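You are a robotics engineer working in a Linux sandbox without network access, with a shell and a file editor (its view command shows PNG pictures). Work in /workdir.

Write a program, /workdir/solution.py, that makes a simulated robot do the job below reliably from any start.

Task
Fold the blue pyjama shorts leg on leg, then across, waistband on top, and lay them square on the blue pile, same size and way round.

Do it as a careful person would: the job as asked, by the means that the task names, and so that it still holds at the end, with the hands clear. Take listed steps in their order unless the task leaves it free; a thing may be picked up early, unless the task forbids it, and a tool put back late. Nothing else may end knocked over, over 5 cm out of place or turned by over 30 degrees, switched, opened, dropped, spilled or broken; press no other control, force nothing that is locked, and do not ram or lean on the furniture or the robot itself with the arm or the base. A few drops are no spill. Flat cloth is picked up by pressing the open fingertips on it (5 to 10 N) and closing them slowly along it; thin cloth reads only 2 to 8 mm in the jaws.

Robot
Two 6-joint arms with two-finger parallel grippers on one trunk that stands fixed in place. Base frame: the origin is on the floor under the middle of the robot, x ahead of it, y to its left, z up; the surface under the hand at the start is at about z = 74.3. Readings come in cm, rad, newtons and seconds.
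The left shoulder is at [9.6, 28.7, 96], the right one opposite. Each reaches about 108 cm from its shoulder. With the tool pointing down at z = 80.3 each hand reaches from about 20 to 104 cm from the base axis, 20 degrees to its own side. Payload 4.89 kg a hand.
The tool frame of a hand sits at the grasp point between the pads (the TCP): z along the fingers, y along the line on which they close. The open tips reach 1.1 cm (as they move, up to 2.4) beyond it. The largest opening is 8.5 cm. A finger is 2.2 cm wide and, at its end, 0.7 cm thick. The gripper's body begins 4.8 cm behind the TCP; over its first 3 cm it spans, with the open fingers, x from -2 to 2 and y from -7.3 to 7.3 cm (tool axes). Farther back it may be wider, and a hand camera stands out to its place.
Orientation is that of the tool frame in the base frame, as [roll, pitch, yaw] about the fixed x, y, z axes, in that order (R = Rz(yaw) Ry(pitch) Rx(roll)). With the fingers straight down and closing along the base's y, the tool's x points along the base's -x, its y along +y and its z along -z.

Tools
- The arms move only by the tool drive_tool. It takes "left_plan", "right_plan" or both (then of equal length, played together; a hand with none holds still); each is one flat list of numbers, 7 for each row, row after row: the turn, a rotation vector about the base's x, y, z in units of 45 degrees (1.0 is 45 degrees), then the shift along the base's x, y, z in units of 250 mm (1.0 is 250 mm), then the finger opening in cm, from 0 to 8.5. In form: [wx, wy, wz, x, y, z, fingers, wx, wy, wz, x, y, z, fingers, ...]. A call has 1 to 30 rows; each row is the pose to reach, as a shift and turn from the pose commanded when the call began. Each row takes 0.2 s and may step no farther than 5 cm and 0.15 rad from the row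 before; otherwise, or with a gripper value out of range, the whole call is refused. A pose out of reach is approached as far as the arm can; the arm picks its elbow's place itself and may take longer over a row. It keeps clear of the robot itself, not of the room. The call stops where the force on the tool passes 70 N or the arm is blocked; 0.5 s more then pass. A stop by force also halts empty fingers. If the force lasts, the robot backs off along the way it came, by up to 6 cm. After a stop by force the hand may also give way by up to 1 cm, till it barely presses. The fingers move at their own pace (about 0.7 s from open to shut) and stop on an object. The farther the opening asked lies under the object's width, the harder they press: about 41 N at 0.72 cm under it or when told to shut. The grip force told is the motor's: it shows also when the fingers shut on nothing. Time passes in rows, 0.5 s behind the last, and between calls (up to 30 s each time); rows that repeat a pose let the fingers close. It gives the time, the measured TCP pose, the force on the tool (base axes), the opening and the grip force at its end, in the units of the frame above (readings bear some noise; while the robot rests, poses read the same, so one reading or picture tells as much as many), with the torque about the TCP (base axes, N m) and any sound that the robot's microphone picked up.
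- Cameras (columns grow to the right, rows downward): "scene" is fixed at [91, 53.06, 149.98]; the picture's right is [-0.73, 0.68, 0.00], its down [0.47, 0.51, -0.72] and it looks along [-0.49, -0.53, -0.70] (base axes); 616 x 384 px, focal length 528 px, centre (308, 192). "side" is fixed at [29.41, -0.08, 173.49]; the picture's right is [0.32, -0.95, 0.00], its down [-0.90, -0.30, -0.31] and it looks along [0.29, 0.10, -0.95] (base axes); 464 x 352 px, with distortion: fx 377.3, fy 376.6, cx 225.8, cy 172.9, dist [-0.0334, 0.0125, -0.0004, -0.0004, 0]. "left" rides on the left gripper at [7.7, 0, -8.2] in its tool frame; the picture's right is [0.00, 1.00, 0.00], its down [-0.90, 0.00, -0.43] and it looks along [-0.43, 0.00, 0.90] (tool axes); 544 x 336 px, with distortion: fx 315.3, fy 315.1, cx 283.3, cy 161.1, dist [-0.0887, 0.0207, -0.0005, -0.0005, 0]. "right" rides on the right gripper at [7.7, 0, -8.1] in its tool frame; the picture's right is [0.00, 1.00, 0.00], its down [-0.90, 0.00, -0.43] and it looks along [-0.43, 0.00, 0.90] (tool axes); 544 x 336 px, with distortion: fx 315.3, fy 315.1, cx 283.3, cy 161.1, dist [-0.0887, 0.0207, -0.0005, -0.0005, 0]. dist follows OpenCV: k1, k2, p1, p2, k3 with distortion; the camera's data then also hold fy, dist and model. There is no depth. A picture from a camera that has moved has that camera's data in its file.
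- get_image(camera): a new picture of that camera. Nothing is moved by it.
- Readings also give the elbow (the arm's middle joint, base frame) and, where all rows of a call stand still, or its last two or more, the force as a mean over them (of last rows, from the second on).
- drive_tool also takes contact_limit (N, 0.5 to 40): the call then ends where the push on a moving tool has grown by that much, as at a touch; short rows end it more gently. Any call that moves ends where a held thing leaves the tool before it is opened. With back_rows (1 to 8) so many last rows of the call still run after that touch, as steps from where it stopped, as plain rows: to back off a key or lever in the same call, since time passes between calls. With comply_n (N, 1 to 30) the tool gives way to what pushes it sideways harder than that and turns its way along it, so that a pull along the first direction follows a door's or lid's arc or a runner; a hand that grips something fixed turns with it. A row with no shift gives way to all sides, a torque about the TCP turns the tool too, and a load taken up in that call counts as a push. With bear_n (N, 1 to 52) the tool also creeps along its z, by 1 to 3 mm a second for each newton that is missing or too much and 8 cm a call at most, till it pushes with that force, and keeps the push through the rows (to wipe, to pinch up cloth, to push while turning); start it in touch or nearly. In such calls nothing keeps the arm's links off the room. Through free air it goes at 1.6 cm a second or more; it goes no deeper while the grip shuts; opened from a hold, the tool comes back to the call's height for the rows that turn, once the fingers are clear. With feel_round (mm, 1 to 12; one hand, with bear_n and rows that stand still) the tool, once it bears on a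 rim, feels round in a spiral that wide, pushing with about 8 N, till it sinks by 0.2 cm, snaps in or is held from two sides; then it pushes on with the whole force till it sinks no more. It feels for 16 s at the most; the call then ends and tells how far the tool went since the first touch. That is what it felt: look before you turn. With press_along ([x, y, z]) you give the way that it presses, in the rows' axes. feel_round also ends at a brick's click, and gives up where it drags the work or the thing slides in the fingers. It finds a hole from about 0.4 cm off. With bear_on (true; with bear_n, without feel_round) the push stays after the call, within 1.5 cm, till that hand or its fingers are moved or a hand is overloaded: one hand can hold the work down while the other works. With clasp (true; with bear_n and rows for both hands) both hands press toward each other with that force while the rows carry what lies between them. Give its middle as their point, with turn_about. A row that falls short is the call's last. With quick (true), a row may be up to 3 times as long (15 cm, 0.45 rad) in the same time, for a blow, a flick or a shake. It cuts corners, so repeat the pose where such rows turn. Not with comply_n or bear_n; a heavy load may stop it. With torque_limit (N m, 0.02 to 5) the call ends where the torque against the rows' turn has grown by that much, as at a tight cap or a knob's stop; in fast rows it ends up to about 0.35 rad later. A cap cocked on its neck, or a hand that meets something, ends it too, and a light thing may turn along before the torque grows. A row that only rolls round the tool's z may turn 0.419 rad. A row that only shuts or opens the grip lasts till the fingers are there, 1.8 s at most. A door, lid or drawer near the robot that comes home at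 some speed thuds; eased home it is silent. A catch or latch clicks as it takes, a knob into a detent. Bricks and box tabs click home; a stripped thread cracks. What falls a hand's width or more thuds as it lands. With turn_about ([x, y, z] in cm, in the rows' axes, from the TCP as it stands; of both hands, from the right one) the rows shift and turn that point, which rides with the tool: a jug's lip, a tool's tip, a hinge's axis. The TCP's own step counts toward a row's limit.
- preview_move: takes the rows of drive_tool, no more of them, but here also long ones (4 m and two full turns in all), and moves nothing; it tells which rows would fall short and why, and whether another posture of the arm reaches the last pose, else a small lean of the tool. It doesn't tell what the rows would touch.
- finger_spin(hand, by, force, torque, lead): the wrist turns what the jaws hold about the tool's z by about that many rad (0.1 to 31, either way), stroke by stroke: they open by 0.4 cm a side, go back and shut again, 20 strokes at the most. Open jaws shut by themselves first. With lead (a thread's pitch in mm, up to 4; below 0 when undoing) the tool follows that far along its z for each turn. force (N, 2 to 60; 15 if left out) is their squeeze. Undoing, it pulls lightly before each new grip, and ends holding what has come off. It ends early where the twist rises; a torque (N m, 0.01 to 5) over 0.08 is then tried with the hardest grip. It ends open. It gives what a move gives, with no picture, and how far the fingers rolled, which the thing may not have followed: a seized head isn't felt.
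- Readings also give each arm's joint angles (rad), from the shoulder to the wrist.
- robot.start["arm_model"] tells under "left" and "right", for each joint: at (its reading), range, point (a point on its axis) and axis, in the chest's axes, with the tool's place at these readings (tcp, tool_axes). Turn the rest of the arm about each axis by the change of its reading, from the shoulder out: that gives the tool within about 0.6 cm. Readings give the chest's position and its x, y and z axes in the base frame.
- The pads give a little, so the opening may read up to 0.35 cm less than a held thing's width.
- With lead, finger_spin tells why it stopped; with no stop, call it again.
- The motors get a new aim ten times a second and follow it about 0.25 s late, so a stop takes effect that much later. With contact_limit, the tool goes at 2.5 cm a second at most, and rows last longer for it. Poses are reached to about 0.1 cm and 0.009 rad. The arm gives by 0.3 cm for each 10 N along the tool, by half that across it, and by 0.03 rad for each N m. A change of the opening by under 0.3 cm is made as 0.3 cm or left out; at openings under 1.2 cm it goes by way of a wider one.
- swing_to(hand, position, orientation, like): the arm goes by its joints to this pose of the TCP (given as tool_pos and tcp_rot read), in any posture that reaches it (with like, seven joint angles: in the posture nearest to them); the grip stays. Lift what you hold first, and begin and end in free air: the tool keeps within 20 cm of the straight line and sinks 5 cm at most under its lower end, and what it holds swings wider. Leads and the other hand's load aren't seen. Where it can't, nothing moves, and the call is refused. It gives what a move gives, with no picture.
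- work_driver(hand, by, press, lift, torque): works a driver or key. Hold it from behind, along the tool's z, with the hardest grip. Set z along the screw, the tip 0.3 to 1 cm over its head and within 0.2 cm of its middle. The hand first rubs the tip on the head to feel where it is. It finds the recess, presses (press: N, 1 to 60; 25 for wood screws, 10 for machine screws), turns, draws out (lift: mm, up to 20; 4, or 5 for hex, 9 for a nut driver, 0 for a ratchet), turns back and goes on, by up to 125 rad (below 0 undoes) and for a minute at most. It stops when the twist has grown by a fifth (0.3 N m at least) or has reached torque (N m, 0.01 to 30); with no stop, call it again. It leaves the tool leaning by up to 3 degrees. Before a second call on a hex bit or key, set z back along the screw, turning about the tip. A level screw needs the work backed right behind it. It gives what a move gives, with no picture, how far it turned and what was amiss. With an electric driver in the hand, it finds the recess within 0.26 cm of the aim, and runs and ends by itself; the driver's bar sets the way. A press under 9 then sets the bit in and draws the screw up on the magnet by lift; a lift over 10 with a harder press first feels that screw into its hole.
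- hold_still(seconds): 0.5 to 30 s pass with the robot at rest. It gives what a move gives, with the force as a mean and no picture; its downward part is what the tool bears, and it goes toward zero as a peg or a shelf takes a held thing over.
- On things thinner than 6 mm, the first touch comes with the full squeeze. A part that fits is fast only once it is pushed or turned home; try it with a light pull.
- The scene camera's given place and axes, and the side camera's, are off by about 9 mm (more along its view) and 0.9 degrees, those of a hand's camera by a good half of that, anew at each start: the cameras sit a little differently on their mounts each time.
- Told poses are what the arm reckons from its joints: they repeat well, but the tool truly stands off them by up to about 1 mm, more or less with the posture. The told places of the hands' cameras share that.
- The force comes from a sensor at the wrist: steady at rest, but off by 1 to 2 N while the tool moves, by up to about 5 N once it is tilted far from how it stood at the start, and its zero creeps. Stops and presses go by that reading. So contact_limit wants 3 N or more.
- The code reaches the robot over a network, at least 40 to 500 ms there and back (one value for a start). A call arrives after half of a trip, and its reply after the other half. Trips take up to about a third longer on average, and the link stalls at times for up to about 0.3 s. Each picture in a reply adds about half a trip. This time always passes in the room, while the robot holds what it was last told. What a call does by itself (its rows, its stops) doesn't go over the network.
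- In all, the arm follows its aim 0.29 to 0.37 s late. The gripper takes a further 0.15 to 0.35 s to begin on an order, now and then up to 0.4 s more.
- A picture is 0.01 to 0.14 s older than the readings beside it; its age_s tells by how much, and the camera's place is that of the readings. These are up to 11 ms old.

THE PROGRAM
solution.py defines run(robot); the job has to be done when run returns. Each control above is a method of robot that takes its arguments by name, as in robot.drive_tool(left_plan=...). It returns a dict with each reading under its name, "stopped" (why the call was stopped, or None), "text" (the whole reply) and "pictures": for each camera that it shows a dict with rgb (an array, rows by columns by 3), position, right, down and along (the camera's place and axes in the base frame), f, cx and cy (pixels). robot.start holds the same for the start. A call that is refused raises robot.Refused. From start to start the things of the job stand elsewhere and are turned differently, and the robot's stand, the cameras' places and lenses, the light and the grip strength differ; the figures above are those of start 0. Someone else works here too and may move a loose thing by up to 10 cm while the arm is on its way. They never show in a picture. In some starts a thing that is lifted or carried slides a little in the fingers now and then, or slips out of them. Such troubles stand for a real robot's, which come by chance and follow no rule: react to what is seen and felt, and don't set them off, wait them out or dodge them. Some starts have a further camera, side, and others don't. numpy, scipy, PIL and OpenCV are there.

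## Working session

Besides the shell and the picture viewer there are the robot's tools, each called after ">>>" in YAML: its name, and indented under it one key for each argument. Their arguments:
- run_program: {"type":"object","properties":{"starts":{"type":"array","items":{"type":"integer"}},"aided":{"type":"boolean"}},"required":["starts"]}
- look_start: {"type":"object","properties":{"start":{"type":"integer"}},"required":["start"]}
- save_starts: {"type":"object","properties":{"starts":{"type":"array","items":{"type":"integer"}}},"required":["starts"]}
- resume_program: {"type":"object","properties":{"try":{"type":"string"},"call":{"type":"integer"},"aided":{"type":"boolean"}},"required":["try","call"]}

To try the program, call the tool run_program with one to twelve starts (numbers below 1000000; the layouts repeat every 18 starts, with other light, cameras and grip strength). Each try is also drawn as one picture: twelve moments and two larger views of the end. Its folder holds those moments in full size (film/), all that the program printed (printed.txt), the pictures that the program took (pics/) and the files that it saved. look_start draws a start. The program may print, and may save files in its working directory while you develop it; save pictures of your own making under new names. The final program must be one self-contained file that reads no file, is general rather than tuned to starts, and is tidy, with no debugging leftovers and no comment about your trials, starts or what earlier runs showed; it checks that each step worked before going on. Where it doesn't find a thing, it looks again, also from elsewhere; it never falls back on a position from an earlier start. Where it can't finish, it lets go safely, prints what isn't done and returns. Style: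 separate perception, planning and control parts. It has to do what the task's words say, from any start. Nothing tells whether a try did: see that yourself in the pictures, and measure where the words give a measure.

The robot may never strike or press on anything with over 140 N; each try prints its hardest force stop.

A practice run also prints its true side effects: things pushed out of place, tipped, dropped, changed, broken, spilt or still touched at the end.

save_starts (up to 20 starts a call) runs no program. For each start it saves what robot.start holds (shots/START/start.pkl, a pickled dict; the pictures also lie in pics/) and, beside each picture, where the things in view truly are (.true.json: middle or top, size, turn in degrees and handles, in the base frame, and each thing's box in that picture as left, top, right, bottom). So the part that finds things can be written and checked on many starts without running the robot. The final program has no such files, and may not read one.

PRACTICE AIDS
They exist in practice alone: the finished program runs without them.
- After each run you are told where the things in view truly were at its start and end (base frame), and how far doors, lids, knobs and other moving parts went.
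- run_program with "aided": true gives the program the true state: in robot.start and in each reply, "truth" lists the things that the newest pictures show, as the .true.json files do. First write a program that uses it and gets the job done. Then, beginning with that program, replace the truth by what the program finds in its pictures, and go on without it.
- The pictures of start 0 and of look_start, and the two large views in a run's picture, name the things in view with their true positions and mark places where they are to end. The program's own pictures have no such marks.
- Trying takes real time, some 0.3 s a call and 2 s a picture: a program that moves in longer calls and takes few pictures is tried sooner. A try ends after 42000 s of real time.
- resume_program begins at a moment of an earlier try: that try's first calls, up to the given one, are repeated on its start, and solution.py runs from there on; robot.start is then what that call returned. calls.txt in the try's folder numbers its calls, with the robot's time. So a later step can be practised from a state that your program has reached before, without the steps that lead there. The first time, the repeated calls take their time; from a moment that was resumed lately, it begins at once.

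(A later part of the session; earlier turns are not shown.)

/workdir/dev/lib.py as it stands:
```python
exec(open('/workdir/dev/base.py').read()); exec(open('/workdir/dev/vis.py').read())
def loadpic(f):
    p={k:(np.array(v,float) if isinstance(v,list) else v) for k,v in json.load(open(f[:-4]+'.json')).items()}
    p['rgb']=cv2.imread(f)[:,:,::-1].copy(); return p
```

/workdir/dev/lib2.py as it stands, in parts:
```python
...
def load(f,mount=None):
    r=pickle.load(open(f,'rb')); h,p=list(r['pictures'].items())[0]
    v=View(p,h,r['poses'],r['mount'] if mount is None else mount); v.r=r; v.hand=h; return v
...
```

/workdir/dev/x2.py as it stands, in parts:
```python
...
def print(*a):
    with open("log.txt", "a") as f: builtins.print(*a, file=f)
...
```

```bash
cd /workdir && cat dev/lib2.py dev/raw.py dev/dry.py dev/why.py; ls runs/009_start0 runs/009_start0/film; tail -n 40 runs/009_start0/text.txt | cut -c1-400; cat shots/0/*.true.json 2>/dev/null | head -80; ls shots/0 shots/0/pics
```

```text
import sys,glob,pickle,time,os; sys.path.insert(0,'/workdir/dev')
exec(''.join(open(f).read() for f in sorted(glob.glob('/workdir/dev/src/[1-5]*.py'))))
np.set_printoptions(precision=2,suppress=True,linewidth=200)
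def load(f,mount=None):
    r=pickle.load(open(f,'rb')); h,p=list(r['pictures'].items())[0]
    v=View(p,h,r['poses'],r['mount'] if mount is None else mount); v.r=r; v.hand=h; return v
def files(run,s,pat): return sorted(glob.glob(f'/workdir/runs/{run}_start{s}/r*_{pat}.pkl'))
def top(v,places,z,mask=False):
    im=v.rgb*(0.5+0.5*v.clear[...,None]) if mask else v.rgb
    return np.ascontiguousarray(np.clip(v.sample(im,places,z)*255,0,255).astype(np.uint8)[::-1,::-1,::-1])
def sheet(ims,cols,f='/workdir/dev/m.jpg'):
    ims=list(ims)
    while len(ims)%cols: ims.append(ims[0]*0)
    cv2.imwrite(f,np.vstack([np.hstack(ims[i:i+cols]) for i in range(0,len(ims),cols)]),[1,92])
def label(im,t): cv2.putText(im,str(t),(4,14),0,0.5,(0,0,220),1); return im
# raw.py run starts regex cols scale
from lib2 import *
import re
run,starts,pat,cols,sc=sys.argv[1],sys.argv[2].split(','),sys.argv[3],int(sys.argv[4]),float(sys.argv[5]); ims=[]
if starts==['all']: starts=sorted((d.split('start')[1] for d in glob.glob(f'/workdir/runs/{run}_*')),key=lambda x:int(x.split('_')[0]))
for s in starts:
    for f in files(run,s,'*'):
        if not re.search(pat,os.path.basename(f)): continue
        r=pickle.load(open(f,'rb')); h,p=list(r['pictures'].items())[0]; o=p['rgb'].astype(float)
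        o=np.ascontiguousarray(np.clip(o*245/np.percentile(o,97).clip(150),0,255).astype(np.uint8)[:,:,::-1])
        if h in HANDS:
            v=load(f)
            for t in r.get('truth') or []:
                if 'own_corners' in t:
                    for i,c in enumerate(t['own_corners']+[t['neck']]): cv2.circle(o,tuple(int(x) for x in v.project(np.array(c))),5,[(0,0,255),(255,0,255),(0,255,0),(255,255,0),(0,255,255)][i],2)
            o=o[::-1,::-1]
        ims.append(label(cv2.resize(o,(int(544*sc),int(336*sc)),interpolation=cv2.INTER_AREA),s+' '+os.path.basename(f)[1:-4]))
sheet(ims,cols)
# kinematic dry run: fake robot + fake perception, on measured layouts
from lib2 import *
import builtins; builtins.log=lambda *a: print('  ',*a[2].values()) if a[0]=='cross' else None
LAY={0:(27.4,-3.5,(54.9,-26.2),-105,(91.6,62.7)),2:(24.4,1,(58.6,-39.9),-78,(84,50)),4:(53.7,-2,(81.9,-30.1),-74,(114,63)),13:(23.7,-1,(49,-33.8),-83,(83,56)),16:(39.6,-2.5,(70.8,-6),-104,(102,80)),17:(51.1,-5,(80.2,-40.3),-98,(116,48)),6:(44.7,-2,(74.6,-47.4),-77,(106,55)),12:(50.3,5,(81.1,-31.4),-84,(104,63)),14:(28.3,6,(63.7,-37.6),-60,(82,60)),7:(26.4,-5.5,(45.2,-29.6),-98,(91,60)),1:(29.2,-3,(59.5,-31.2),-112,(92,58))}
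class FA(Arms):
    def __init__(s): s.P={'left':pose((55,30),105,0,gap=8.5),'right':pose((55,-30),105,0,gap=8.5)}; s.holding=set(); s.t=0; s.taut=0
    poses=property(lambda s:{h:p.copy() for h,p in s.P.items()})
    def _drive(s,rows,**k):
        for h,r in rows.items():
            t,a=tool_frame(np.vstack([s.P[h],r])); assert distance(t[1:],t[:-1]).max()<5 and Rotation.from_matrix(a[1:]@a[:-1].transpose(0,2,1)).magnitude().max()<.15
            st=Posture(h,r).stretch.max()
            if st>81.2: print('  STRETCH',h,st,s.tag)
            s.P[h]=pose_of_tool(h,*tool_frame(r[-1]),r[-1,GAP])
        s.t+=len(r)*.2+.7
    def thickness(s,h): return .4
    def look(s,h): s.t+=.4
    def touch(s,h,lo): s.P[h][Z]=lo+.9; s.t+=1.8; return lo+.9,5
    def tighten(s,longest,slack):
        l,r=s.P.values(); w=unit(l[XY]-r[XY]); d=min(longest,s.taut)-s.span
        s.move({h:shifted(p,SIDE[h]*w*d/2) for h,p in s.P.items()},step=.5)
def setup(n):
    x,hd,pc,yaw,pl=LAY[n]; j=Job.__new__(Job); j.arms=FA(); j.pile=Frame(np.array(pc),yaw+90); j.pile.origin=j.pile.world((13.5,15.3))
    f=Frame(x*toward(hd),hd); f.origin=f.world((0,f.local(j.pile.world(FOLDED))[:,1].max()+.7))
    j.table=Table(74,f,71,np.array([pl+5*toward(a) for a in range(0,360,20)])); j.Q=[]
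    class P:
        def corner(s,outward,near=None):
            if near is not None: return Corner(near,wrap(outward+180),90)
            return Corner(f.world(j.Q.pop(0)),wrap(outward+180),90)
    j.shorts_in=lambda *a:P()
    return j,f
if __name__=='__main__':
  for n in LAY:
    j,f=setup(n); a=j.arms
    try:
        a.tag='lowest'; j.Q=[(18,20)]; j.take_lowest(Patch(f.world([[20,24]]),None,True))
        a.tag='apex1'; a.taut=50; j.Q=[(10,40)]; j.take_apex()
        a.tag='waist'; a.taut=64; j.Q=[(31,8),(41,45)]; j.take_waist()
        a.tag='apex2'; a.taut=62; j.Q=[(14,17)]; j.take_apex()
        a.tag='pair'; a.taut=44; j.Q=[(7,53),(18,9)]; c=j.pair_legs(10)
        a.tag='smooth'; a.taut=43; j.smooth(c)
        a.tag='see'; j.see({"left": (22, 42), "right": (28, 12)})
        G=Frame(np.zeros(2),f.heading-83); G.origin=f.world((14,26))-G.world((-23,-22))
        pts=grid((-30,-27.2),(-20,0),.2).reshape(-1,2); log=lambda *a: print('  ',a[2]) if a[0]=='cross' else None
        a.tag='cross'; j.fold_on_pile(Patch(G.world(pts),None,True),G); print(n,'ok',round(a.t))
    except Setback as e:
        import traceback; print(n,a.tag,e,[ (t.name,t.lineno) for t in traceback.extract_tb(e.__traceback__)][1:3])
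import dry
from dry import *
import lib2
N=sum([[n]*k for n,k in (('upper',9),('elbow',4),('fore',9),('w1',4),('w2',4),('tool',5),('knuck',4),('cam',2))],[])
old=Table.choose
def choose(s,start,options):
    options=list(options)
    try: return old(s,start,options)
    except Setback:
        moves=max(options,key=lambda m:s.margin(start,m))
        rows=interpolate(start,[{**start,**moves[0]},*moves[1:]],6); l,r=[Posture(h,rows[h]) for h in HANDS]
        ap=distance(l.balls[:,:,None],r.balls[:,None])-l.radii[:,None]-r.radii; i,a,b=np.unravel_index(ap.argmin(),ap.shape)
        print('   margin',round(s.margin(start,moves),1),'apart',ap.min((1,2)).round(),N[a],N[b],'stretch',l.stretch.max().round(1),r.stretch.max().round(1),'roll',abs(l.roll).max().round(),abs(r.roll).max().round(),'low',[round((x.balls[...,2]-x.radii).min()-s.z,1) for x in (l,r)]); print('     ',*moves[-1].values())
        raise
Table.choose=choose
exec(open('dry.py').read().split("if __name__=='__main__':")[1].replace('\n  ','\n'))
runs/009_start0:
calls.txt
film
film.png
log.txt
pics
printed.txt
r002_left_survey.pkl
r003_right_survey.pkl
r005_left_survey.pkl
r006_right_survey.pkl
r008_left_survey.pkl
r009_right_survey.pkl
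r015_left_survey.pkl
r016_right_survey.pkl
r018_left_survey.pkl
r019_right_survey.pkl
r022_left_survey.pkl
r023_right_survey.pkl
r025_left_survey.pkl
r026_right_survey.pkl
r028_left_survey.pkl
r029_right_survey.pkl
r032_left_survey.pkl
r033_right_survey.pkl
r035_left_lowest.pkl
r044_right_lowest.pkl
r046_right_lowest.pkl
r054_scene_apex1.pkl
r060_left_apex1.pkl
r062_left_apex1.pkl
r069_scene_waist.pkl
r075_right_waist.pkl
r077_right_waist.pkl
r085_scene_apex2.pkl
r091_left_apex2.pkl
r093_left_apex2.pkl
r101_scene_pair.pkl
r104_left_pair.pkl
r105_right_pair.pkl
r110_left_paired.pkl
r111_right_paired.pkl
r113_left_smooth1.pkl
r114_right_smooth1.pkl
r123_scene_smooth1.pkl
r129_left_half1.pkl
r130_right_half1.pkl
solution.py
text.txt

runs/009_start0/film:
00_0s.png
01_17s.png
02_35s.png
03_55s.png
04_74s.png
05_91s.png
06_110s.png
07_130s.png
08_146s.png
09_170s.png
10_191s.png
11_225s.png
left_wrist_torque: [0.08, 0.07, 0.0]
left_opening: 0.37
left_gripper_force: 6.4
left_joint angles: [0.483, 0.937, 0.0, 0.375, 1.489, 1.37, 1.812]
left_elbow: [36.01, 25.4, 121.11]
right_tool_pos: [67.41, -39.72, 109.64]
right_tcp_rot: [3.14, 0.171, -1.829]
right_contact_force: [0.0, 1.1, -1.0]
right_wrist_torque: [-0.13, 0.0, -0.06]
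right_opening: 0.37
right_gripper_force: 40.8
right_joint angles: [-0.251, 0.236, 0.0, 1.435, 1.669, 1.4, -1.566]
right_elbow: [15.79, -43.8, 137.31]
left joints allow a turn about the tool's z of: [4.887, -1.222]
right joints allow a turn about the tool's z of: [4.538, -1.396]
chest position: [-0.0, -0.0, 96.0]
chest axes: [[1.0, -0.0001, 0.0001], [0.0001, 1.0, 0.0], [-0.0001, 0.0, 1.0]]
--- 138
t: 224.5
left_tool_pos: [47.76, -7.69, 81.22]
left_tcp_rot: [-2.62, -0.084, -1.845]
left_contact_force: [2.9, -1.0, -0.5]
left_wrist_torque: [0.03, 0.2, 0.0]
left_opening: 0.39
left_gripper_force: 6.3
left_joint angles: [0.721, 0.599, 0.0, 2.012, 3.121, 1.721, 2.002]
left_elbow: [23.48, 25.61, 131.1]
right_tool_pos: [42.91, -33.08, 83.04]
right_tcp_rot: [-2.655, 0.092, -1.801]
right_contact_force: [0.4, 1.1, -0.3]
right_wrist_torque: [-0.11, 0.05, -0.01]
right_opening: 0.37
right_gripper_force: 40.6
right_joint angles: [-0.155, 0.157, 0.0, 2.773, 3.424, 1.525, -1.461]
right_elbow: [12.7, -42.29, 138.02]
right hand out of reach, approached as far as the arm can: row 16 (row 16: the arm would meet the robot's body; short by 2.6 cm and 0.035 rad)
left joints allow a turn about the tool's z of: [5.061, -1.047]
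right joints allow a turn about the tool's z of: [4.363, -1.571]
chest position: [-0.0, 0.01, 96.0]
chest axes: [[1.0, 0.0, 0.0], [0.0, 1.0, 0.0], [0.0, 0.0, 1.0]]
shots/0:
pics
start.pkl

shots/0/pics:
000_left.json
000_left.png
000_left.true.json
000_right.json
000_right.png
000_right.true.json
000_scene.json
000_scene.png
000_scene.true.json
000_side.json
000_side.png
000_side.true.json
```

View /workdir/start0/pics/000_scene.png

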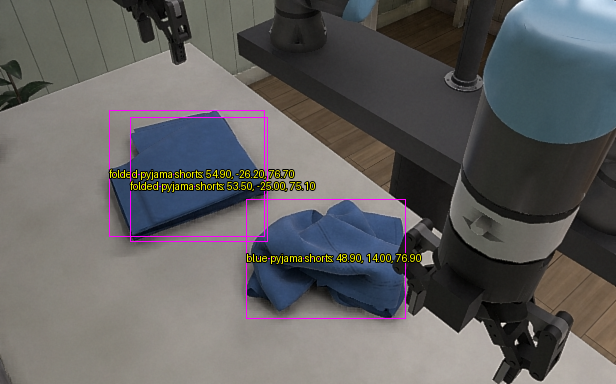

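View /workdir/dev/m.jpg

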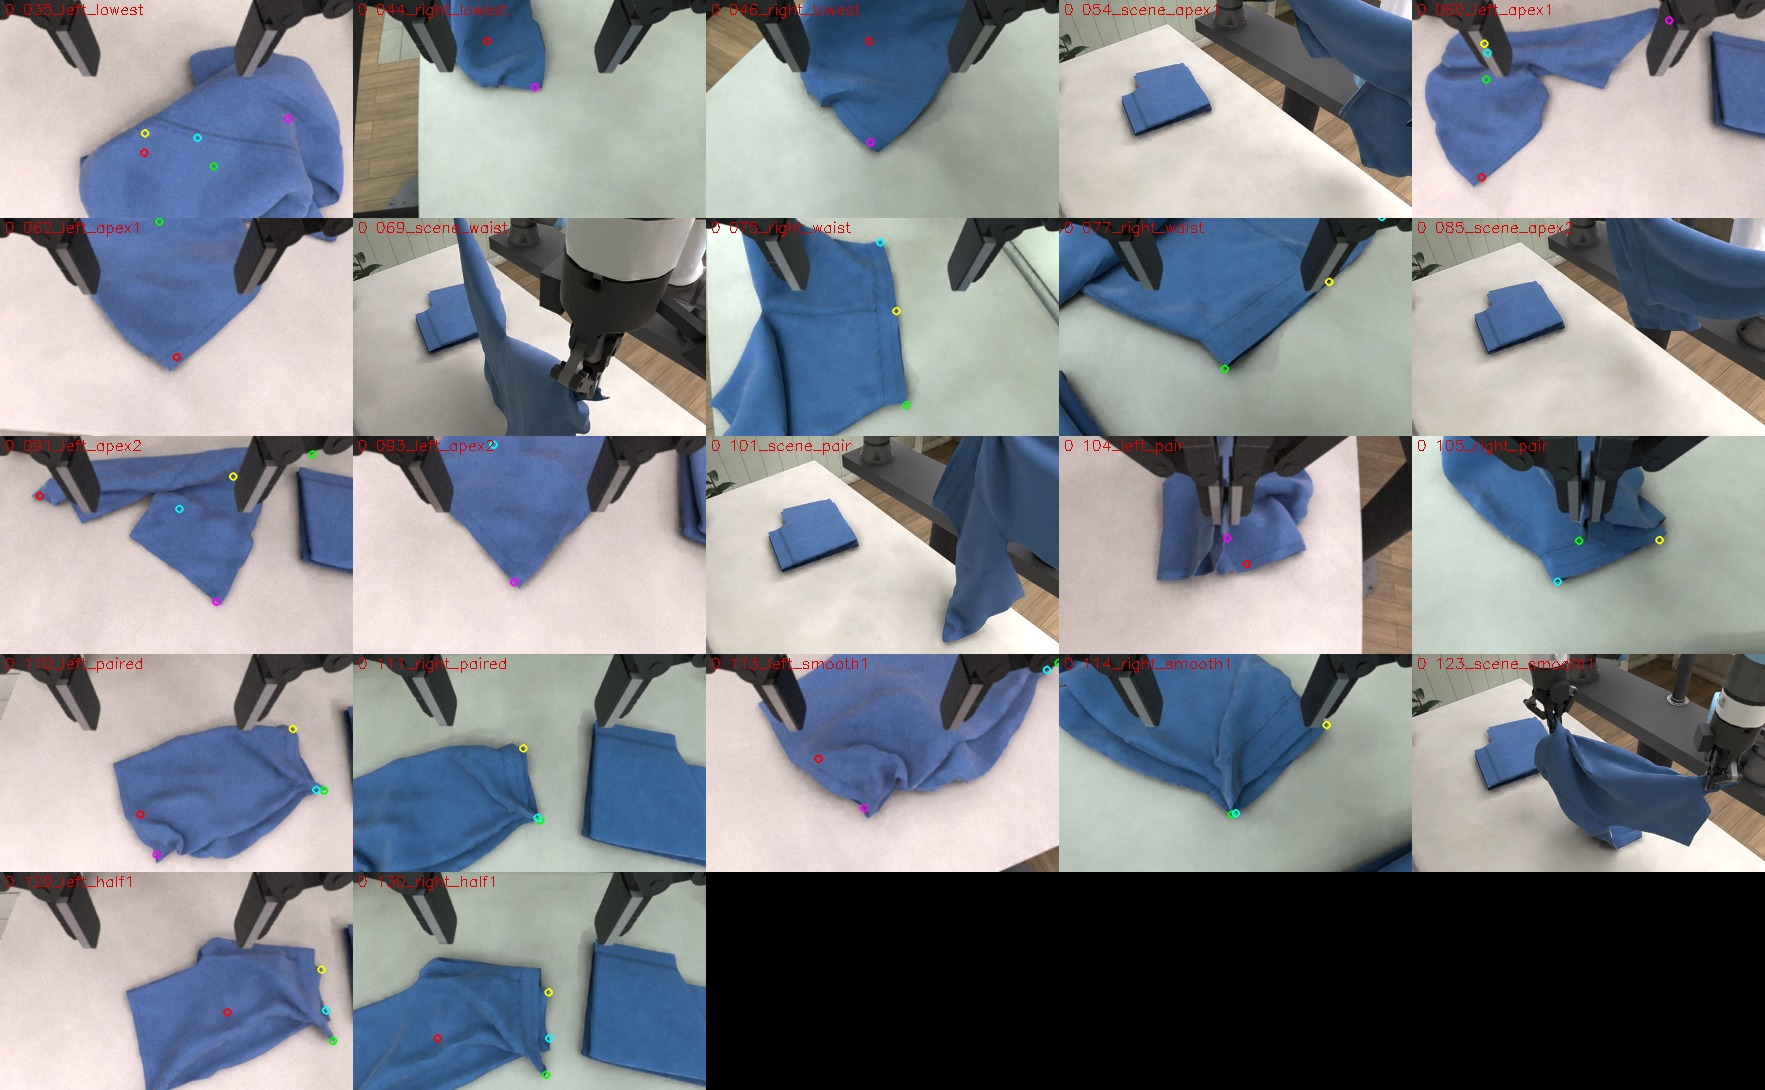

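```bash
cd /workdir
python -c "
import json;d=json.load(open('shots/0/pics/000_scene.true.json'));print(json.dumps(d)[:2500])"; which gcc cc clang g++; python -c "import mujoco" ; python -c "import numba"; cat runs/009_start0/printed.txt | tail -5; cd dev; python raw.py 009 4,16 'lowest|apex|waist|find' 6 0.55
```

```text
{"time_s": 0.0, "things": [{"name": "blue pyjama shorts", "centre": [48.9, 14.0, 76.9], "corners": [[49.8, 2.4, 77.5], [64.5, 8.7, 74.8], [50.1, 28.5, 75.3], [32.7, 15.7, 75.4]], "top_z": 82.3, "own_corners": [[50.7, 21.9, 74.4], [53.6, 4.5, 74.4], [48.3, 15.0, 76.4], [51.1, 16.3, 77.1]], "lies_open": 0.21, "neck": [52.1, 21.6, 76.7], "box": [246, 199, 405, 318]}, {"name": "folded pyjama shorts", "centre": [54.9, -26.2, 76.7], "size": [31.7, 27.8, 1.6], "yaw": -105.0, "tilt": 0, "foot_top_z": [75.9, 77.5], "box": [109, 110, 264, 236]}, {"name": "folded pyjama shorts", "centre": [53.5, -25.0, 75.1], "size": [31.7, 27.8, 1.6], "yaw": -107.0, "tilt": 0, "foot_top_z": [74.0, 76.1], "box": [130, 117, 267, 241]}, {"name": "snake plant", "centre": [91.6, 62.7, 99.3], "size": [16.8, 16.8, 50.0], "yaw": -82.0, "tilt": 0, "foot_top_z": [74.3, 124.3]}]}
Setback('the right hand fell short (None)')which: no gcc in (/usr/local/sbin:/usr/local/bin:/usr/sbin:/usr/bin:/sbin:/bin)
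which: no cc in (/usr/local/sbin:/usr/local/bin:/usr/sbin:/usr/bin:/sbin:/bin)
which: no clang in (/usr/local/sbin:/usr/local/bin:/usr/sbin:/usr/bin:/sbin:/bin)
which: no g++ in (/usr/local/sbin:/usr/local/bin:/usr/sbin:/usr/bin:/sbin:/bin)
Traceback (most recent call last):
  File "<string>", line 1, in <module>
    import numba
ModuleNotFoundError: No module named 'numba'
```

View /workdir/dev/m.jpg

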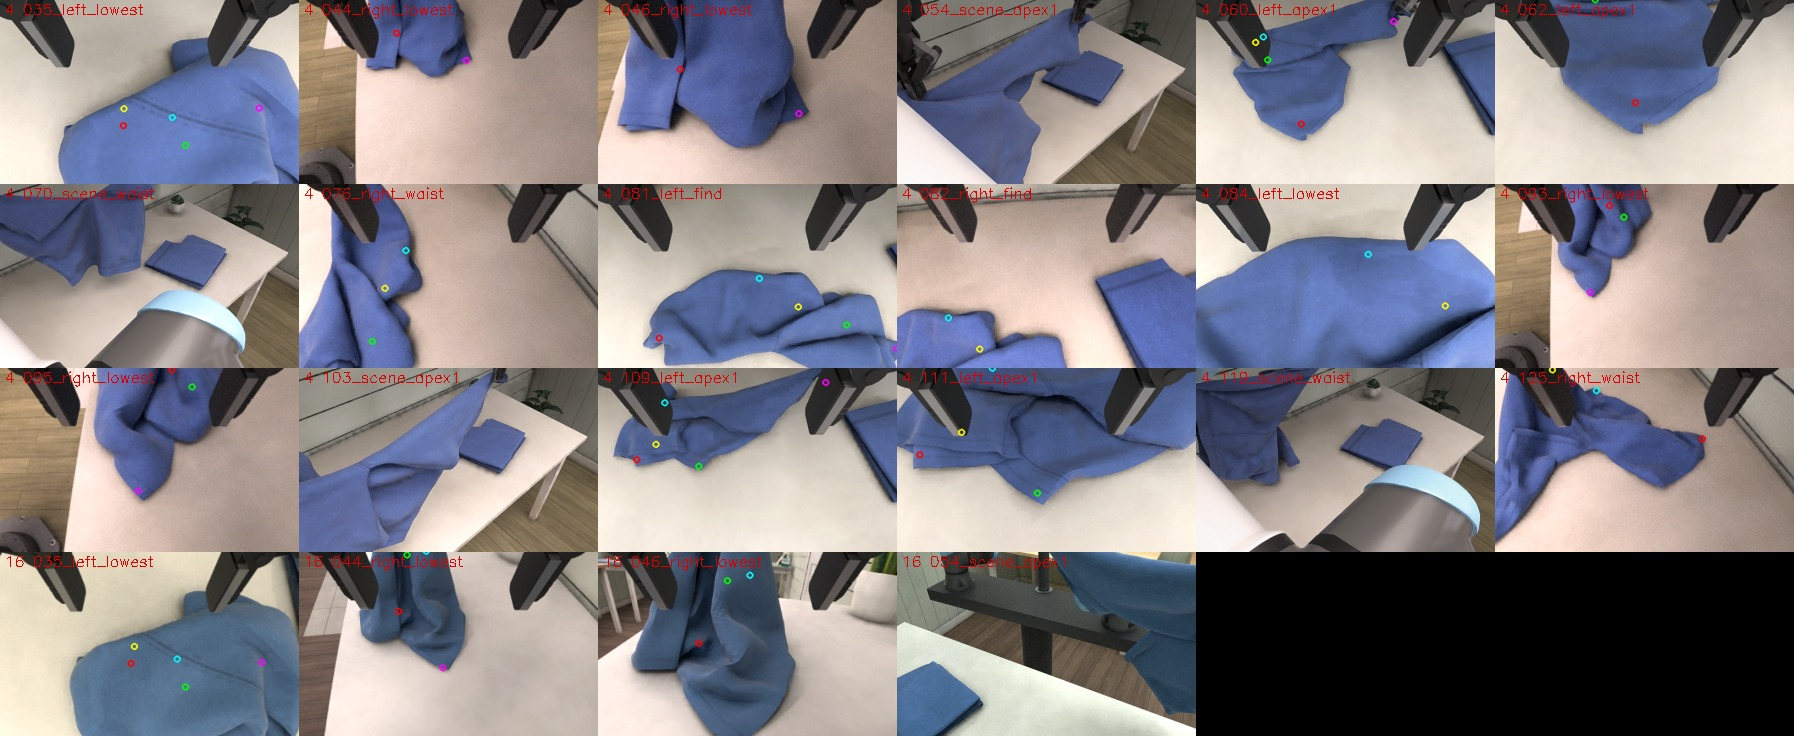

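```bash
cd /workdir/dev && cat o.py p.py; ls ../runs/006_start51 | head -80
```

```text
# ortho montage: o.py run tag cols x0 x1 y0 y1 res [starts]
import sys,glob; sys.path.insert(0,'/workdir/dev')
from lib import *
run,tags,cols=sys.argv[1],sys.argv[2].split(','),int(sys.argv[3]); x0,x1,y0,y1,res=map(float,sys.argv[4:9]); ims=[]
ds=sorted(glob.glob(f'/workdir/runs/{run}_*'),key=lambda d:int(d.split('start')[1].split('_')[0]))
for d in ds:
    s=d.split('start')[1]
    if sys.argv[9:] and s not in sys.argv[9:]: continue
    for tag in tags:
      for f in sorted(glob.glob(d+f'/r*_{tag}.pkl')):
        r=pickle.load(open(f,'rb')); p=list(r['pictures'].values())[0]
        o=ortho(p,75,x0,x1,y0,y1,res).astype(float); o=np.clip(o*245/np.percentile(o.reshape(-1,3),85,axis=0),0,255).astype(np.uint8)[:,:,::-1].copy()
        for t in r.get('truth',[]):
            if 'own_corners' in t:
                for i,c in enumerate(t['own_corners']+[t['neck']]): cv2.circle(o,(int((c[1]-y0)/res),int((c[0]-x0)/res)),3,[(0,0,255),(0,0,255),(0,255,0),(0,255,0),(0,255,255)][i],1)
        o=np.ascontiguousarray(o[::-1,::-1]); cv2.putText(o,s+' '+tag,(4,14),0,0.5,(0,0,200),1); ims.append(o)
while len(ims)%cols: ims.append(ims[0]*0)
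cv2.imwrite('/workdir/dev/m.jpg',np.vstack([np.hstack(ims[i:i+cols]) for i in range(0,len(ims),cols)]),[1,92])
# raw montage from pickles: p.py run tags cols scale starts
import sys,glob; sys.path.insert(0,'/workdir/dev')
from lib import *
run,tags,cols,sc=sys.argv[1],sys.argv[2].split(','),int(sys.argv[3]),float(sys.argv[4]); ims=[]
ds=sorted(glob.glob(f'/workdir/runs/{run}_*'),key=lambda d:int(d.split('start')[1].split('_')[0]))
for d in ds:
    s=d.split('start')[1]
    if sys.argv[5:] and s not in sys.argv[5:]: continue
    for f in sorted(glob.glob(d+f'/r*.pkl')):
        if tags!=['all'] and not any(f.endswith('_'+t+'.pkl') for t in tags): continue
        r=pickle.load(open(f,'rb')); p=list(r['pictures'].values())[0]; o=p['rgb'].astype(float)
        o=np.clip(o*245/np.percentile(o,97).clip(150),0,255).astype(np.uint8)[:,:,::-1]
        if 'left' in r['pictures'] or 'right' in r['pictures']: o=o[::-1,::-1]
        o=cv2.resize(o,(int(544*sc),int(336*sc)),interpolation=cv2.INTER_AREA); cv2.putText(o,s+' '+f.split('/')[-1][1:-4],(4,14),0,0.5,(0,200,255),1); ims.append(o)
while len(ims)%cols: ims.append(ims[0]*0)
cv2.imwrite('/workdir/dev/m.jpg',np.vstack([np.hstack(ims[i:i+cols]) for i in range(0,len(ims),cols)]),[1,92])
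calls.txt
film
film.png
log.txt
pics
printed.txt
r000_right_hang.pkl
r001_right_tip.pkl
r002_left_tip.pkl
r003_left_lay1.pkl
r004_scene_.pkl
r005_left_layAB.pkl
r006_scene_.pkl
r007_left_layWW.pkl
r008_left_pinch1.pkl
r009_right_pinch1.pkl
r010_scene_hang1.pkl
r011_left_fold1.pkl
r012_left_pinch2.pkl
r013_right_pinch2.pkl
r014_scene_hang2.pkl
r015_right_down.pkl
r016_right_end.pkl
solution.py
```

```bash
cd /workdir/dev && python p.py 006 layAB,layWW,fold1 6 0.58; cat e4.py
```

```text
SIG = [22.35, 89.76, 87.66, 95.93, 92.1, 90.33, 95.99, 17.45, 87.4, 82.75, 33.76, 75.76]
def run(robot):
    try: go(robot)
    except Exception as e:
        import traceback; print(traceback.format_exc()); builtins.print(repr(e))
def go(robot):
    a = Arms(robot); T = shorts(robot.start); Z = 74.3
    k = int(np.argmin(abs(np.array(SIG) - robot.start["pictures"]["scene"]["position"][0]))); style, var = k % 3, k // 3
    print("style", style, "var", var)
    V = Ry(25.6) @ DOWN; H = np.array([58, 10.0]); g = np.array(T["neck"])[:2] + [0, -[0, 1, 2][style]]
    dc = lambda h, p, d: down_closing(d, heading(h, p))
    a.move(right=(*cam_pose([H[0], H[1] - 45, Z + 32], [H[0], H[1], Z + 22], [0, 0, 1]), None), left=([g[0], g[1], Z + 16], DOWN, 4))
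    pinch2(a, Z, style, 4, left=(g, DOWN, 4, 2.5))
    a.move(left=(P3(H, Z + 62), reachable("left", P3(H, Z + 62), DOWN), None), hold=2); a.report("up")
    low = lowest(a, "left", "right"); assert Z - 2 < low[2] < Z + 35
    z = a.pos["left"][2] - (low[2] - Z) + 3
    a.move(left=(P3(H, z), None, None))
    a.move(left=([H[0], H[1] + 30, z - 24], DOWN, None), right=([H[0] + 5, H[1], Z + 28], V, 8.5), step=3.5)
    t, inn = tip(a, "right", Z, H + [0, 5], np.array([0, -1.0]))
    RA = dc("right", t, perp(inn))
    pinch2(a, Z, style, right=(t + 2.2 * inn, RA, 5, 0.4))
    a.move(left=(None, None, 8.5))
    H2 = H + [0, 14]; top = P3(H2, Z + 74)
    a.move(right=(top, reachable("right", top, RA), None), left=([H2[0] + 5, H2[1] + 25, Z + 28], V, 8.5), hold=2); a.report("up")
    assert a.last["right_opening"] > 0.05
    a.move(right=([H2[0], H2[1] - 34, Z + 44], RA, None), left=([H2[0] + 5, H2[1], Z + 28], V, 8.5), step=3.5)
    t, inn = tip(a, "left", Z, H2 - [0, 5], np.array([0, 1.0]))
    pinch2(a, Z, style, left=(t + 2.2 * inn, dc("left", t, perp(inn)), 5, 0.4))
    def carry(L, Rr, lean=None, **kw):
        G = {}
        for h, p in (("left", L), ("right", Rr)):
            R = reachable(h, p, R0[h] if lean is None else lean @ R0[h]); G[h] = (np.array(p, float) - 2.4 * R[:, 2], R, None)
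        a.move(**G, **kw); check(a)
    def letgo(way, tag, eye):
        a.move(left=(None, None, 2.5), right=(None, None, 2.5))
        a.play({h: [(a.pos[h] + P3(np.array(way) * s, z), a.rot[h], 2.5) for s, z in ((1.5, 0.2), (3, 0.6), (3.5, 4), (3, 8), (0, 11))] for h in HANDS}); check(a)
        a.move(left=(P3(eye, Z + 50), reachable("left", P3(eye, Z + 50), Ry(10) @ DOWN), 8.5), right=([55, -30, Z + 30], DOWN, 8.5))
        print("LOOK", tag); r = a.look("left", tag); a.report(tag); T = shorts(r)
        return np.array(T["own_corners"])[:, :2], np.array(T["neck"])[:2], r["pictures"]["left"]
    def held():
        a.report("lifted"); assert min(a.last[h + "_opening"] for h in HANDS) > 0.05
    def taut(x, y, z, s1):
        a.move(left=(a.pos["left"] + [0, s1, 0], None, None), right=(a.pos["right"] - [0, s1, 0], None, None), step=0.5, kw=dict(contact_limit=3)); a.report("taut")
        return (a.pos["left"] + 2.4 * a.rot["left"][:, 2] - a.pos["right"] - 2.4 * a.rot["right"][:, 2])[1] / 2
    R0 = dict(left=a.rot["left"], right=RA)
    carry([46, 48, Z + 44], [46, -6, Z + 44]); held()
    s = taut(46, 21, Z + 44, 8) - 1
    carry([82, 21 + s, Z + 2], [82, 21 - s, Z + 2])
    C, N, pic = letgo([1, 0], "lay1", [62, 21])
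    i = int(np.argmax(C[:2, 1])); mid = C.mean(0)
    def inward(pic, t):
        v, u = np.nonzero(blue(pic["rgb"])); P = onplane(pic, np.c_[u, v], Z + 0.6)[:, :2]
        return unit(P[np.linalg.norm(P - t, axis=1) < 6].mean(0) - t)
    at = {}
    for h, t in (("left", C[i]), ("right", C[1 - i])):
        inn = inward(pic, t); at[h] = (t + 2.2 * inn, dc(h, t, perp(inn)), 5, 0.4)
    pinch2(a, Z, style, **at); R0 = dict(a.rot)
    carry([46, 20 + 27.5, Z + 46], [46, 20 - 27.5, Z + 46], hold=2); held(); a.look("scene")
    carry([86, 18 + 27.5, Z + 2], [86, 18 - 27.5, Z + 2])
    C, N, pic = letgo([1, 0], "layAB", [62, 19])
    i = 2 + int(np.argmax(C[2:, 1])); e = unit(C[i] - C[5 - i]); n = -perp(e)
    pinch2(a, Z, style, left=(C[i] - 1.8 * e + 1.0 * n, dc("left", C[i], n), 5, 0.4), right=(C[5 - i] + 1.8 * e + 1.0 * n, dc("right", C[5 - i], n), 5, 0.4)); R0 = dict(a.rot)
    carry([43, 16 + 15.5, Z + 52], [43, 16 - 15.5, Z + 52]); held()
    s = taut(43, 16, Z + 52, 5) - 0.3; a.look("scene")
    carry([88, 16 + s, Z + 3], [88, 16 - s, Z + 3], step=4)
    carry([90, 16 + s, Z + 0.8], [90, 16 - s, Z + 0.8])
    C, N, pic = letgo([0.8, 0], "layWW", [62, 16])
    # fold 1
    W = C[2:].mean(0); ax = unit(W - C[:2].mean(0)); e = perp(ax)
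    assert np.linalg.norm(C[2] - C[3]) > 33
    S, U = np.meshgrid(np.arange(30, 55, 0.5), np.arange(-8, 8, 0.2), indexing="ij")
    Q = W - S[..., None] * ax + U[..., None] * e; uv = project(pic, np.dstack([Q, np.full(S.shape, Z + 0.5)])).astype(np.float32)
    M = cv2.remap(blue(pic["rgb"]), uv[..., 0], uv[..., 1], 0); gap = (M == 0).sum(1) * 0.2; print("gap", gap)
    j = max([j for j in range(len(gap)) if gap[j] < 4.5 and gap[min(j + 4, len(gap) - 1)] < 8] or [0])
    q = Q[j][M[j] == 0].mean(0) if gap[j] else Q[j, 40]
    def edge(h, t, inn, thick):
        if var < 2:
            R = dc(h, t, perp(inn)); p, w = t + 2.2 * inn, 6
            if ik(h, P3(p, Z + 9), R)[0] > 79: R = turn(perp(inn), 15) @ R
        else:
            R = dc(h, t, inn); p, w = t + 1.3 * inn, 5
            if var == 2: R = turn(perp(inn), -np.degrees(thick / 5)) @ R
        return p, R, w, thick
    force = 12 if var == 1 else 5
    pinch2(a, Z, style, force, left=edge("left", W, -ax, 0.4), right=(q, dc("right", q, e), 8, 0.4)); R0 = dict(a.rot)
    a.look("left", "pinch1"); a.look("right", "pinch1")
    tips = {h: a.pos[h] + 2.4 * a.rot[h][:, 2] for h in HANDS}; d = np.linalg.norm(tips["left"] - tips["right"])
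    carry([89, 8, Z + 30], [89 - d, 8, Z + 30], step=3.5); held(); a.look("scene", "hang1")
    carry([89, 38, Z + 1.2], [89 - d, 38, Z + 1.2], lean=Rx(-25), step=3)
    C, N, pic = letgo([0, 1], "fold1", [62, 24])
    # fold 2
    W = C[2:].mean(0); e = unit(N - W); ax = np.array([1.0, 0]); e = perp(ax)
    U = np.arange(-20, 30, 0.2); Q = W - 27.3 * ax + U[:, None] * e; uv = project(pic, np.c_[Q, np.full(len(Q), Z + 0.8)]).astype(np.float32)
    M = cv2.remap(blue(pic["rgb"]), uv[None, :, 0], uv[None, :, 1], 0)[0]; on = Q[M > 0]
    pinch2(a, Z, style, force, left=edge("left", on[-1], -e, 0.8), right=edge("right", on[0], e, 0.8)); R0 = dict(a.rot)
    a.look("left", "pinch2"); a.look("right", "pinch2")
    tips = {h: a.pos[h] + 2.4 * a.rot[h][:, 2] for h in HANDS}; d = np.linalg.norm(tips["left"] - tips["right"])
    carry(tips["left"] + [0, 0, 33], tips["right"] + [0, 0, 33], step=3.5); held(); a.look("scene", "hang2")
    pc = np.array([64.6, -38.2]); v = np.array([np.cos(np.radians(16)), np.sin(np.radians(16))]); u = perp(v)
    L = pc + u * (15.3 - 2.0) - v * 11.5; R = L - u * d; ZP = 77.5
    carry(P3(L + 26 * v, ZP + 28), P3(R + 26 * v, ZP + 28), hold=3)
    carry(P3(L, ZP + 1.8), P3(R, ZP + 1.8), lean=turn(u, -30), step=2.5)
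    a.look("right", "down")
    a.move(left=(None, None, 2.5), right=(None, None, 2.5))
    a.play({h: [(a.pos[h] + P3(-v * s, z), a.rot[h], 2.5) for s, z in ((1.5, 0.4), (3, 1), (4, 4), (4, 8), (4, 12))] for h in HANDS})
    a.move(left=([55, 25, Z + 30], DOWN, 8.5), right=(P3(pc + [5, 0], Z + 35), V, 8.5))
    print("LOOK end"); a.look("right", "end"); a.report("end")
```

View /workdir/dev/m.jpg

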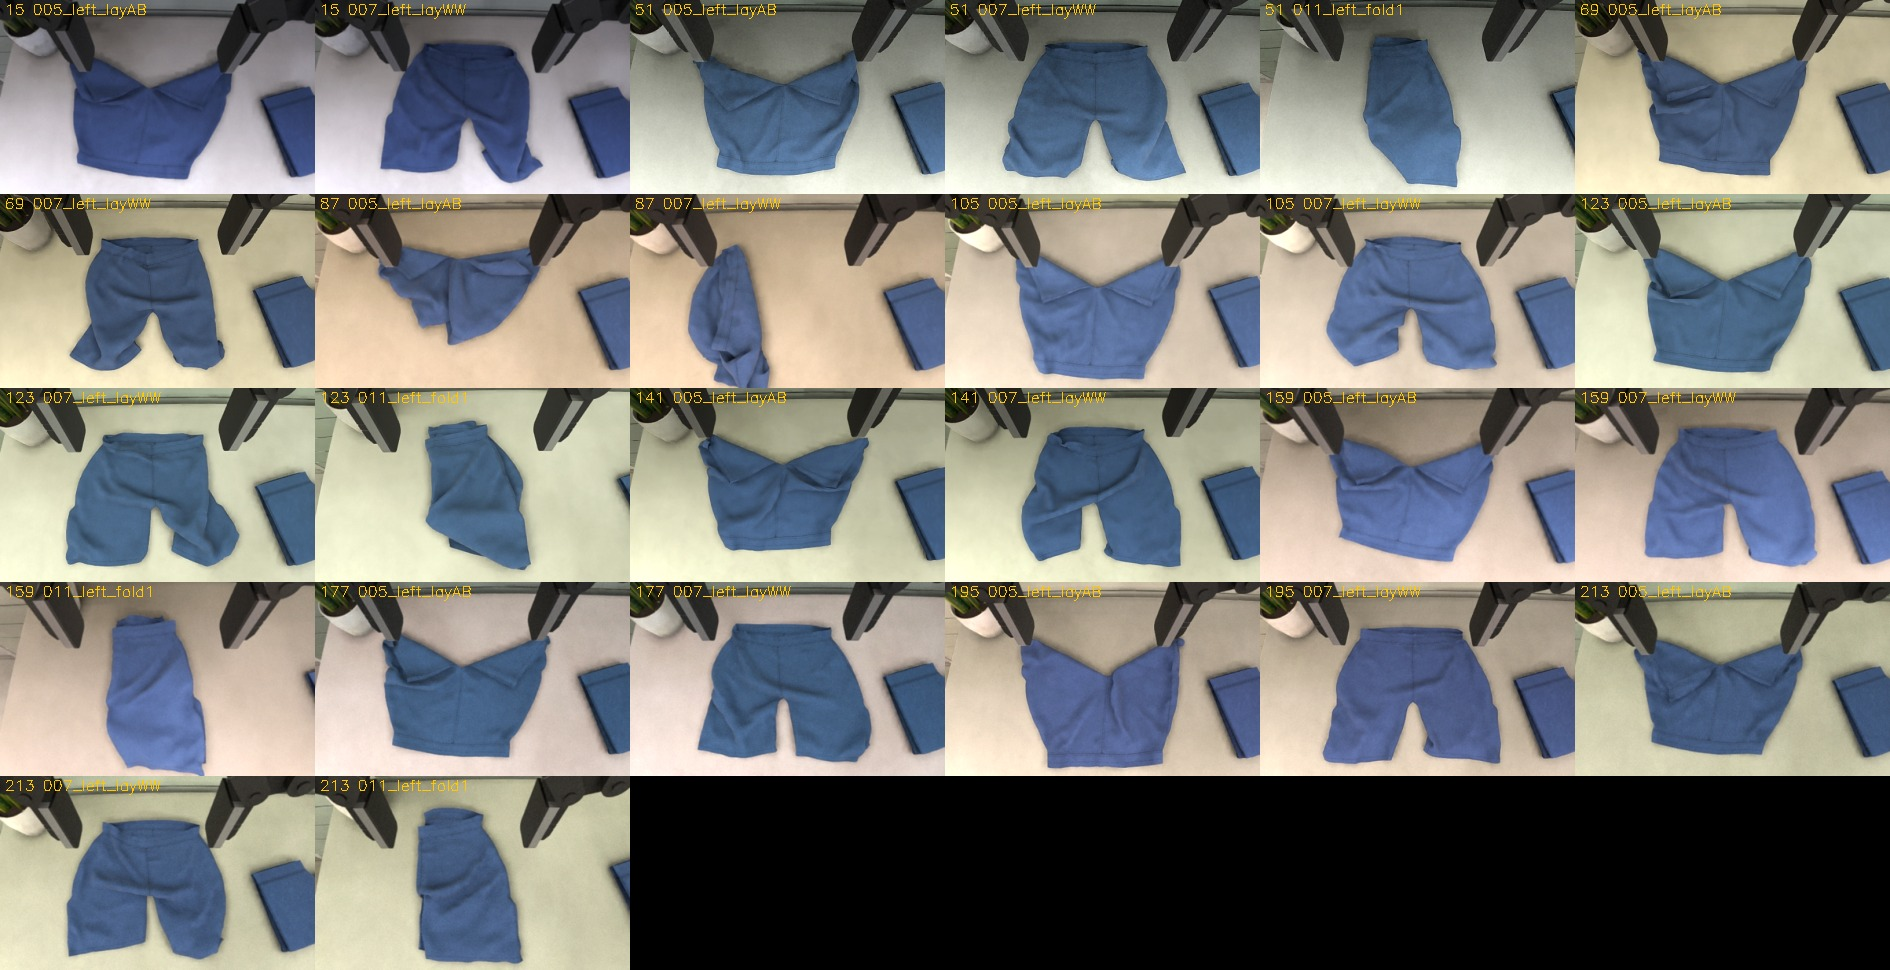

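```bash
cd /workdir/dev && python - <<'EOF'
import pickle,glob
for s in (51,123,159,213):
    for t in ('layWW','fold1'):
        r=pickle.load(open(glob.glob(f'../runs/006_start{s}/r*_{t}.pkl')[0],'rb'))
        for x in r['truth']:
            if 'own_corners' in x: print(s,t,x['own_corners'],x['neck'],x['lies_open'],x['top_z'])
r=pickle.load(open('../runs/006_start51/r016_right_end.pkl','rb')); print(r['truth'])
EOF
python p.py 006 hang1,fold1,hang2,down,end 4 0.85 51 123 159 213; python -c "import mujoco; print(mujoco.__version__)"
```

```text
51 layWW [[51.1, 41.9, 74.5], [49.0, -10.7, 74.5], [91.2, -2.5, 77.2], [91.3, 33.6, 75.9]] [93.6, 15.8, 75.2] 0.84 78.5
51 fold1 [[62.9, 21.9, 74.5], [46.8, 14.6, 74.7], [90.7, 21.5, 78.5], [90.7, 23.3, 74.4]] [93.8, 39.3, 75.2] 0.43 78.6
123 layWW [[51.5, 40.9, 74.4], [56.5, -6.7, 74.5], [92.2, -2.3, 77.1], [91.4, 32.1, 76.5]] [94.3, 14.9, 74.7] 0.8 79.2
123 fold1 [[58.0, 25.2, 74.4], [49.3, 11.9, 74.6], [90.2, 21.7, 78.1], [92.7, 25.6, 74.6]] [91.9, 37.9, 75.0] 0.41 78.4
159 layWW [[53.2, 39.9, 74.5], [52.6, -8.8, 75.1], [93.4, -0.9, 77.0], [94.0, 33.3, 76.8]] [94.7, 15.9, 75.4] 0.85 78.2
159 fold1 [[47.3, 13.6, 74.6], [45.0, 14.1, 76.7], [89.3, 22.2, 77.5], [92.2, 25.4, 75.3]] [90.6, 38.1, 75.9] 0.45 78.2
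213 layWW [[48.2, 39.7, 74.5], [52.5, -4.8, 74.5], [90.5, -0.6, 77.6], [93.4, 32.5, 76.6]] [94.3, 14.7, 76.0] 0.83 78.3
213 fold1 [[49.0, 18.8, 74.5], [47.0, 12.1, 76.0], [90.3, 22.0, 77.6], [93.3, 26.8, 74.5]] [93.4, 37.9, 76.6] 0.48 78.4
[{'name': 'blue pyjama shorts', 'centre': [61.4, -38.6, 78.9], 'corners': [[52.8, -54.4, 79.5], [79.0, -40.2, 79.8], [76.4, -22.3, 79.2], [46.0, -31.2, 78.3]], 'top_z': 82.0, 'own_corners': [[59.1, -46.6, 79.8], [63.3, -50.4, 77.7], [78.6, -40.5, 80.6], [79.2, -37.1, 76.1]], 'lies_open': 0.31, 'neck': [76.4, -22.8, 80.1]}, {'name': 'folded pyjama shorts', 'centre': [64.6, -38.2, 76.7], 'size': [31.7, 27.8, 1.6], 'yaw': -74.0, 'tilt': 0, 'foot_top_z': [75.9, 77.5]}, {'name': 'folded pyjama shorts', 'centre': [62.6, -37.9, 75.1], 'size': [31.7, 27.8, 1.6], 'yaw': -76.0, 'tilt': 0, 'foot_top_z': [74.0, 76.1]}]
3.10.0
```

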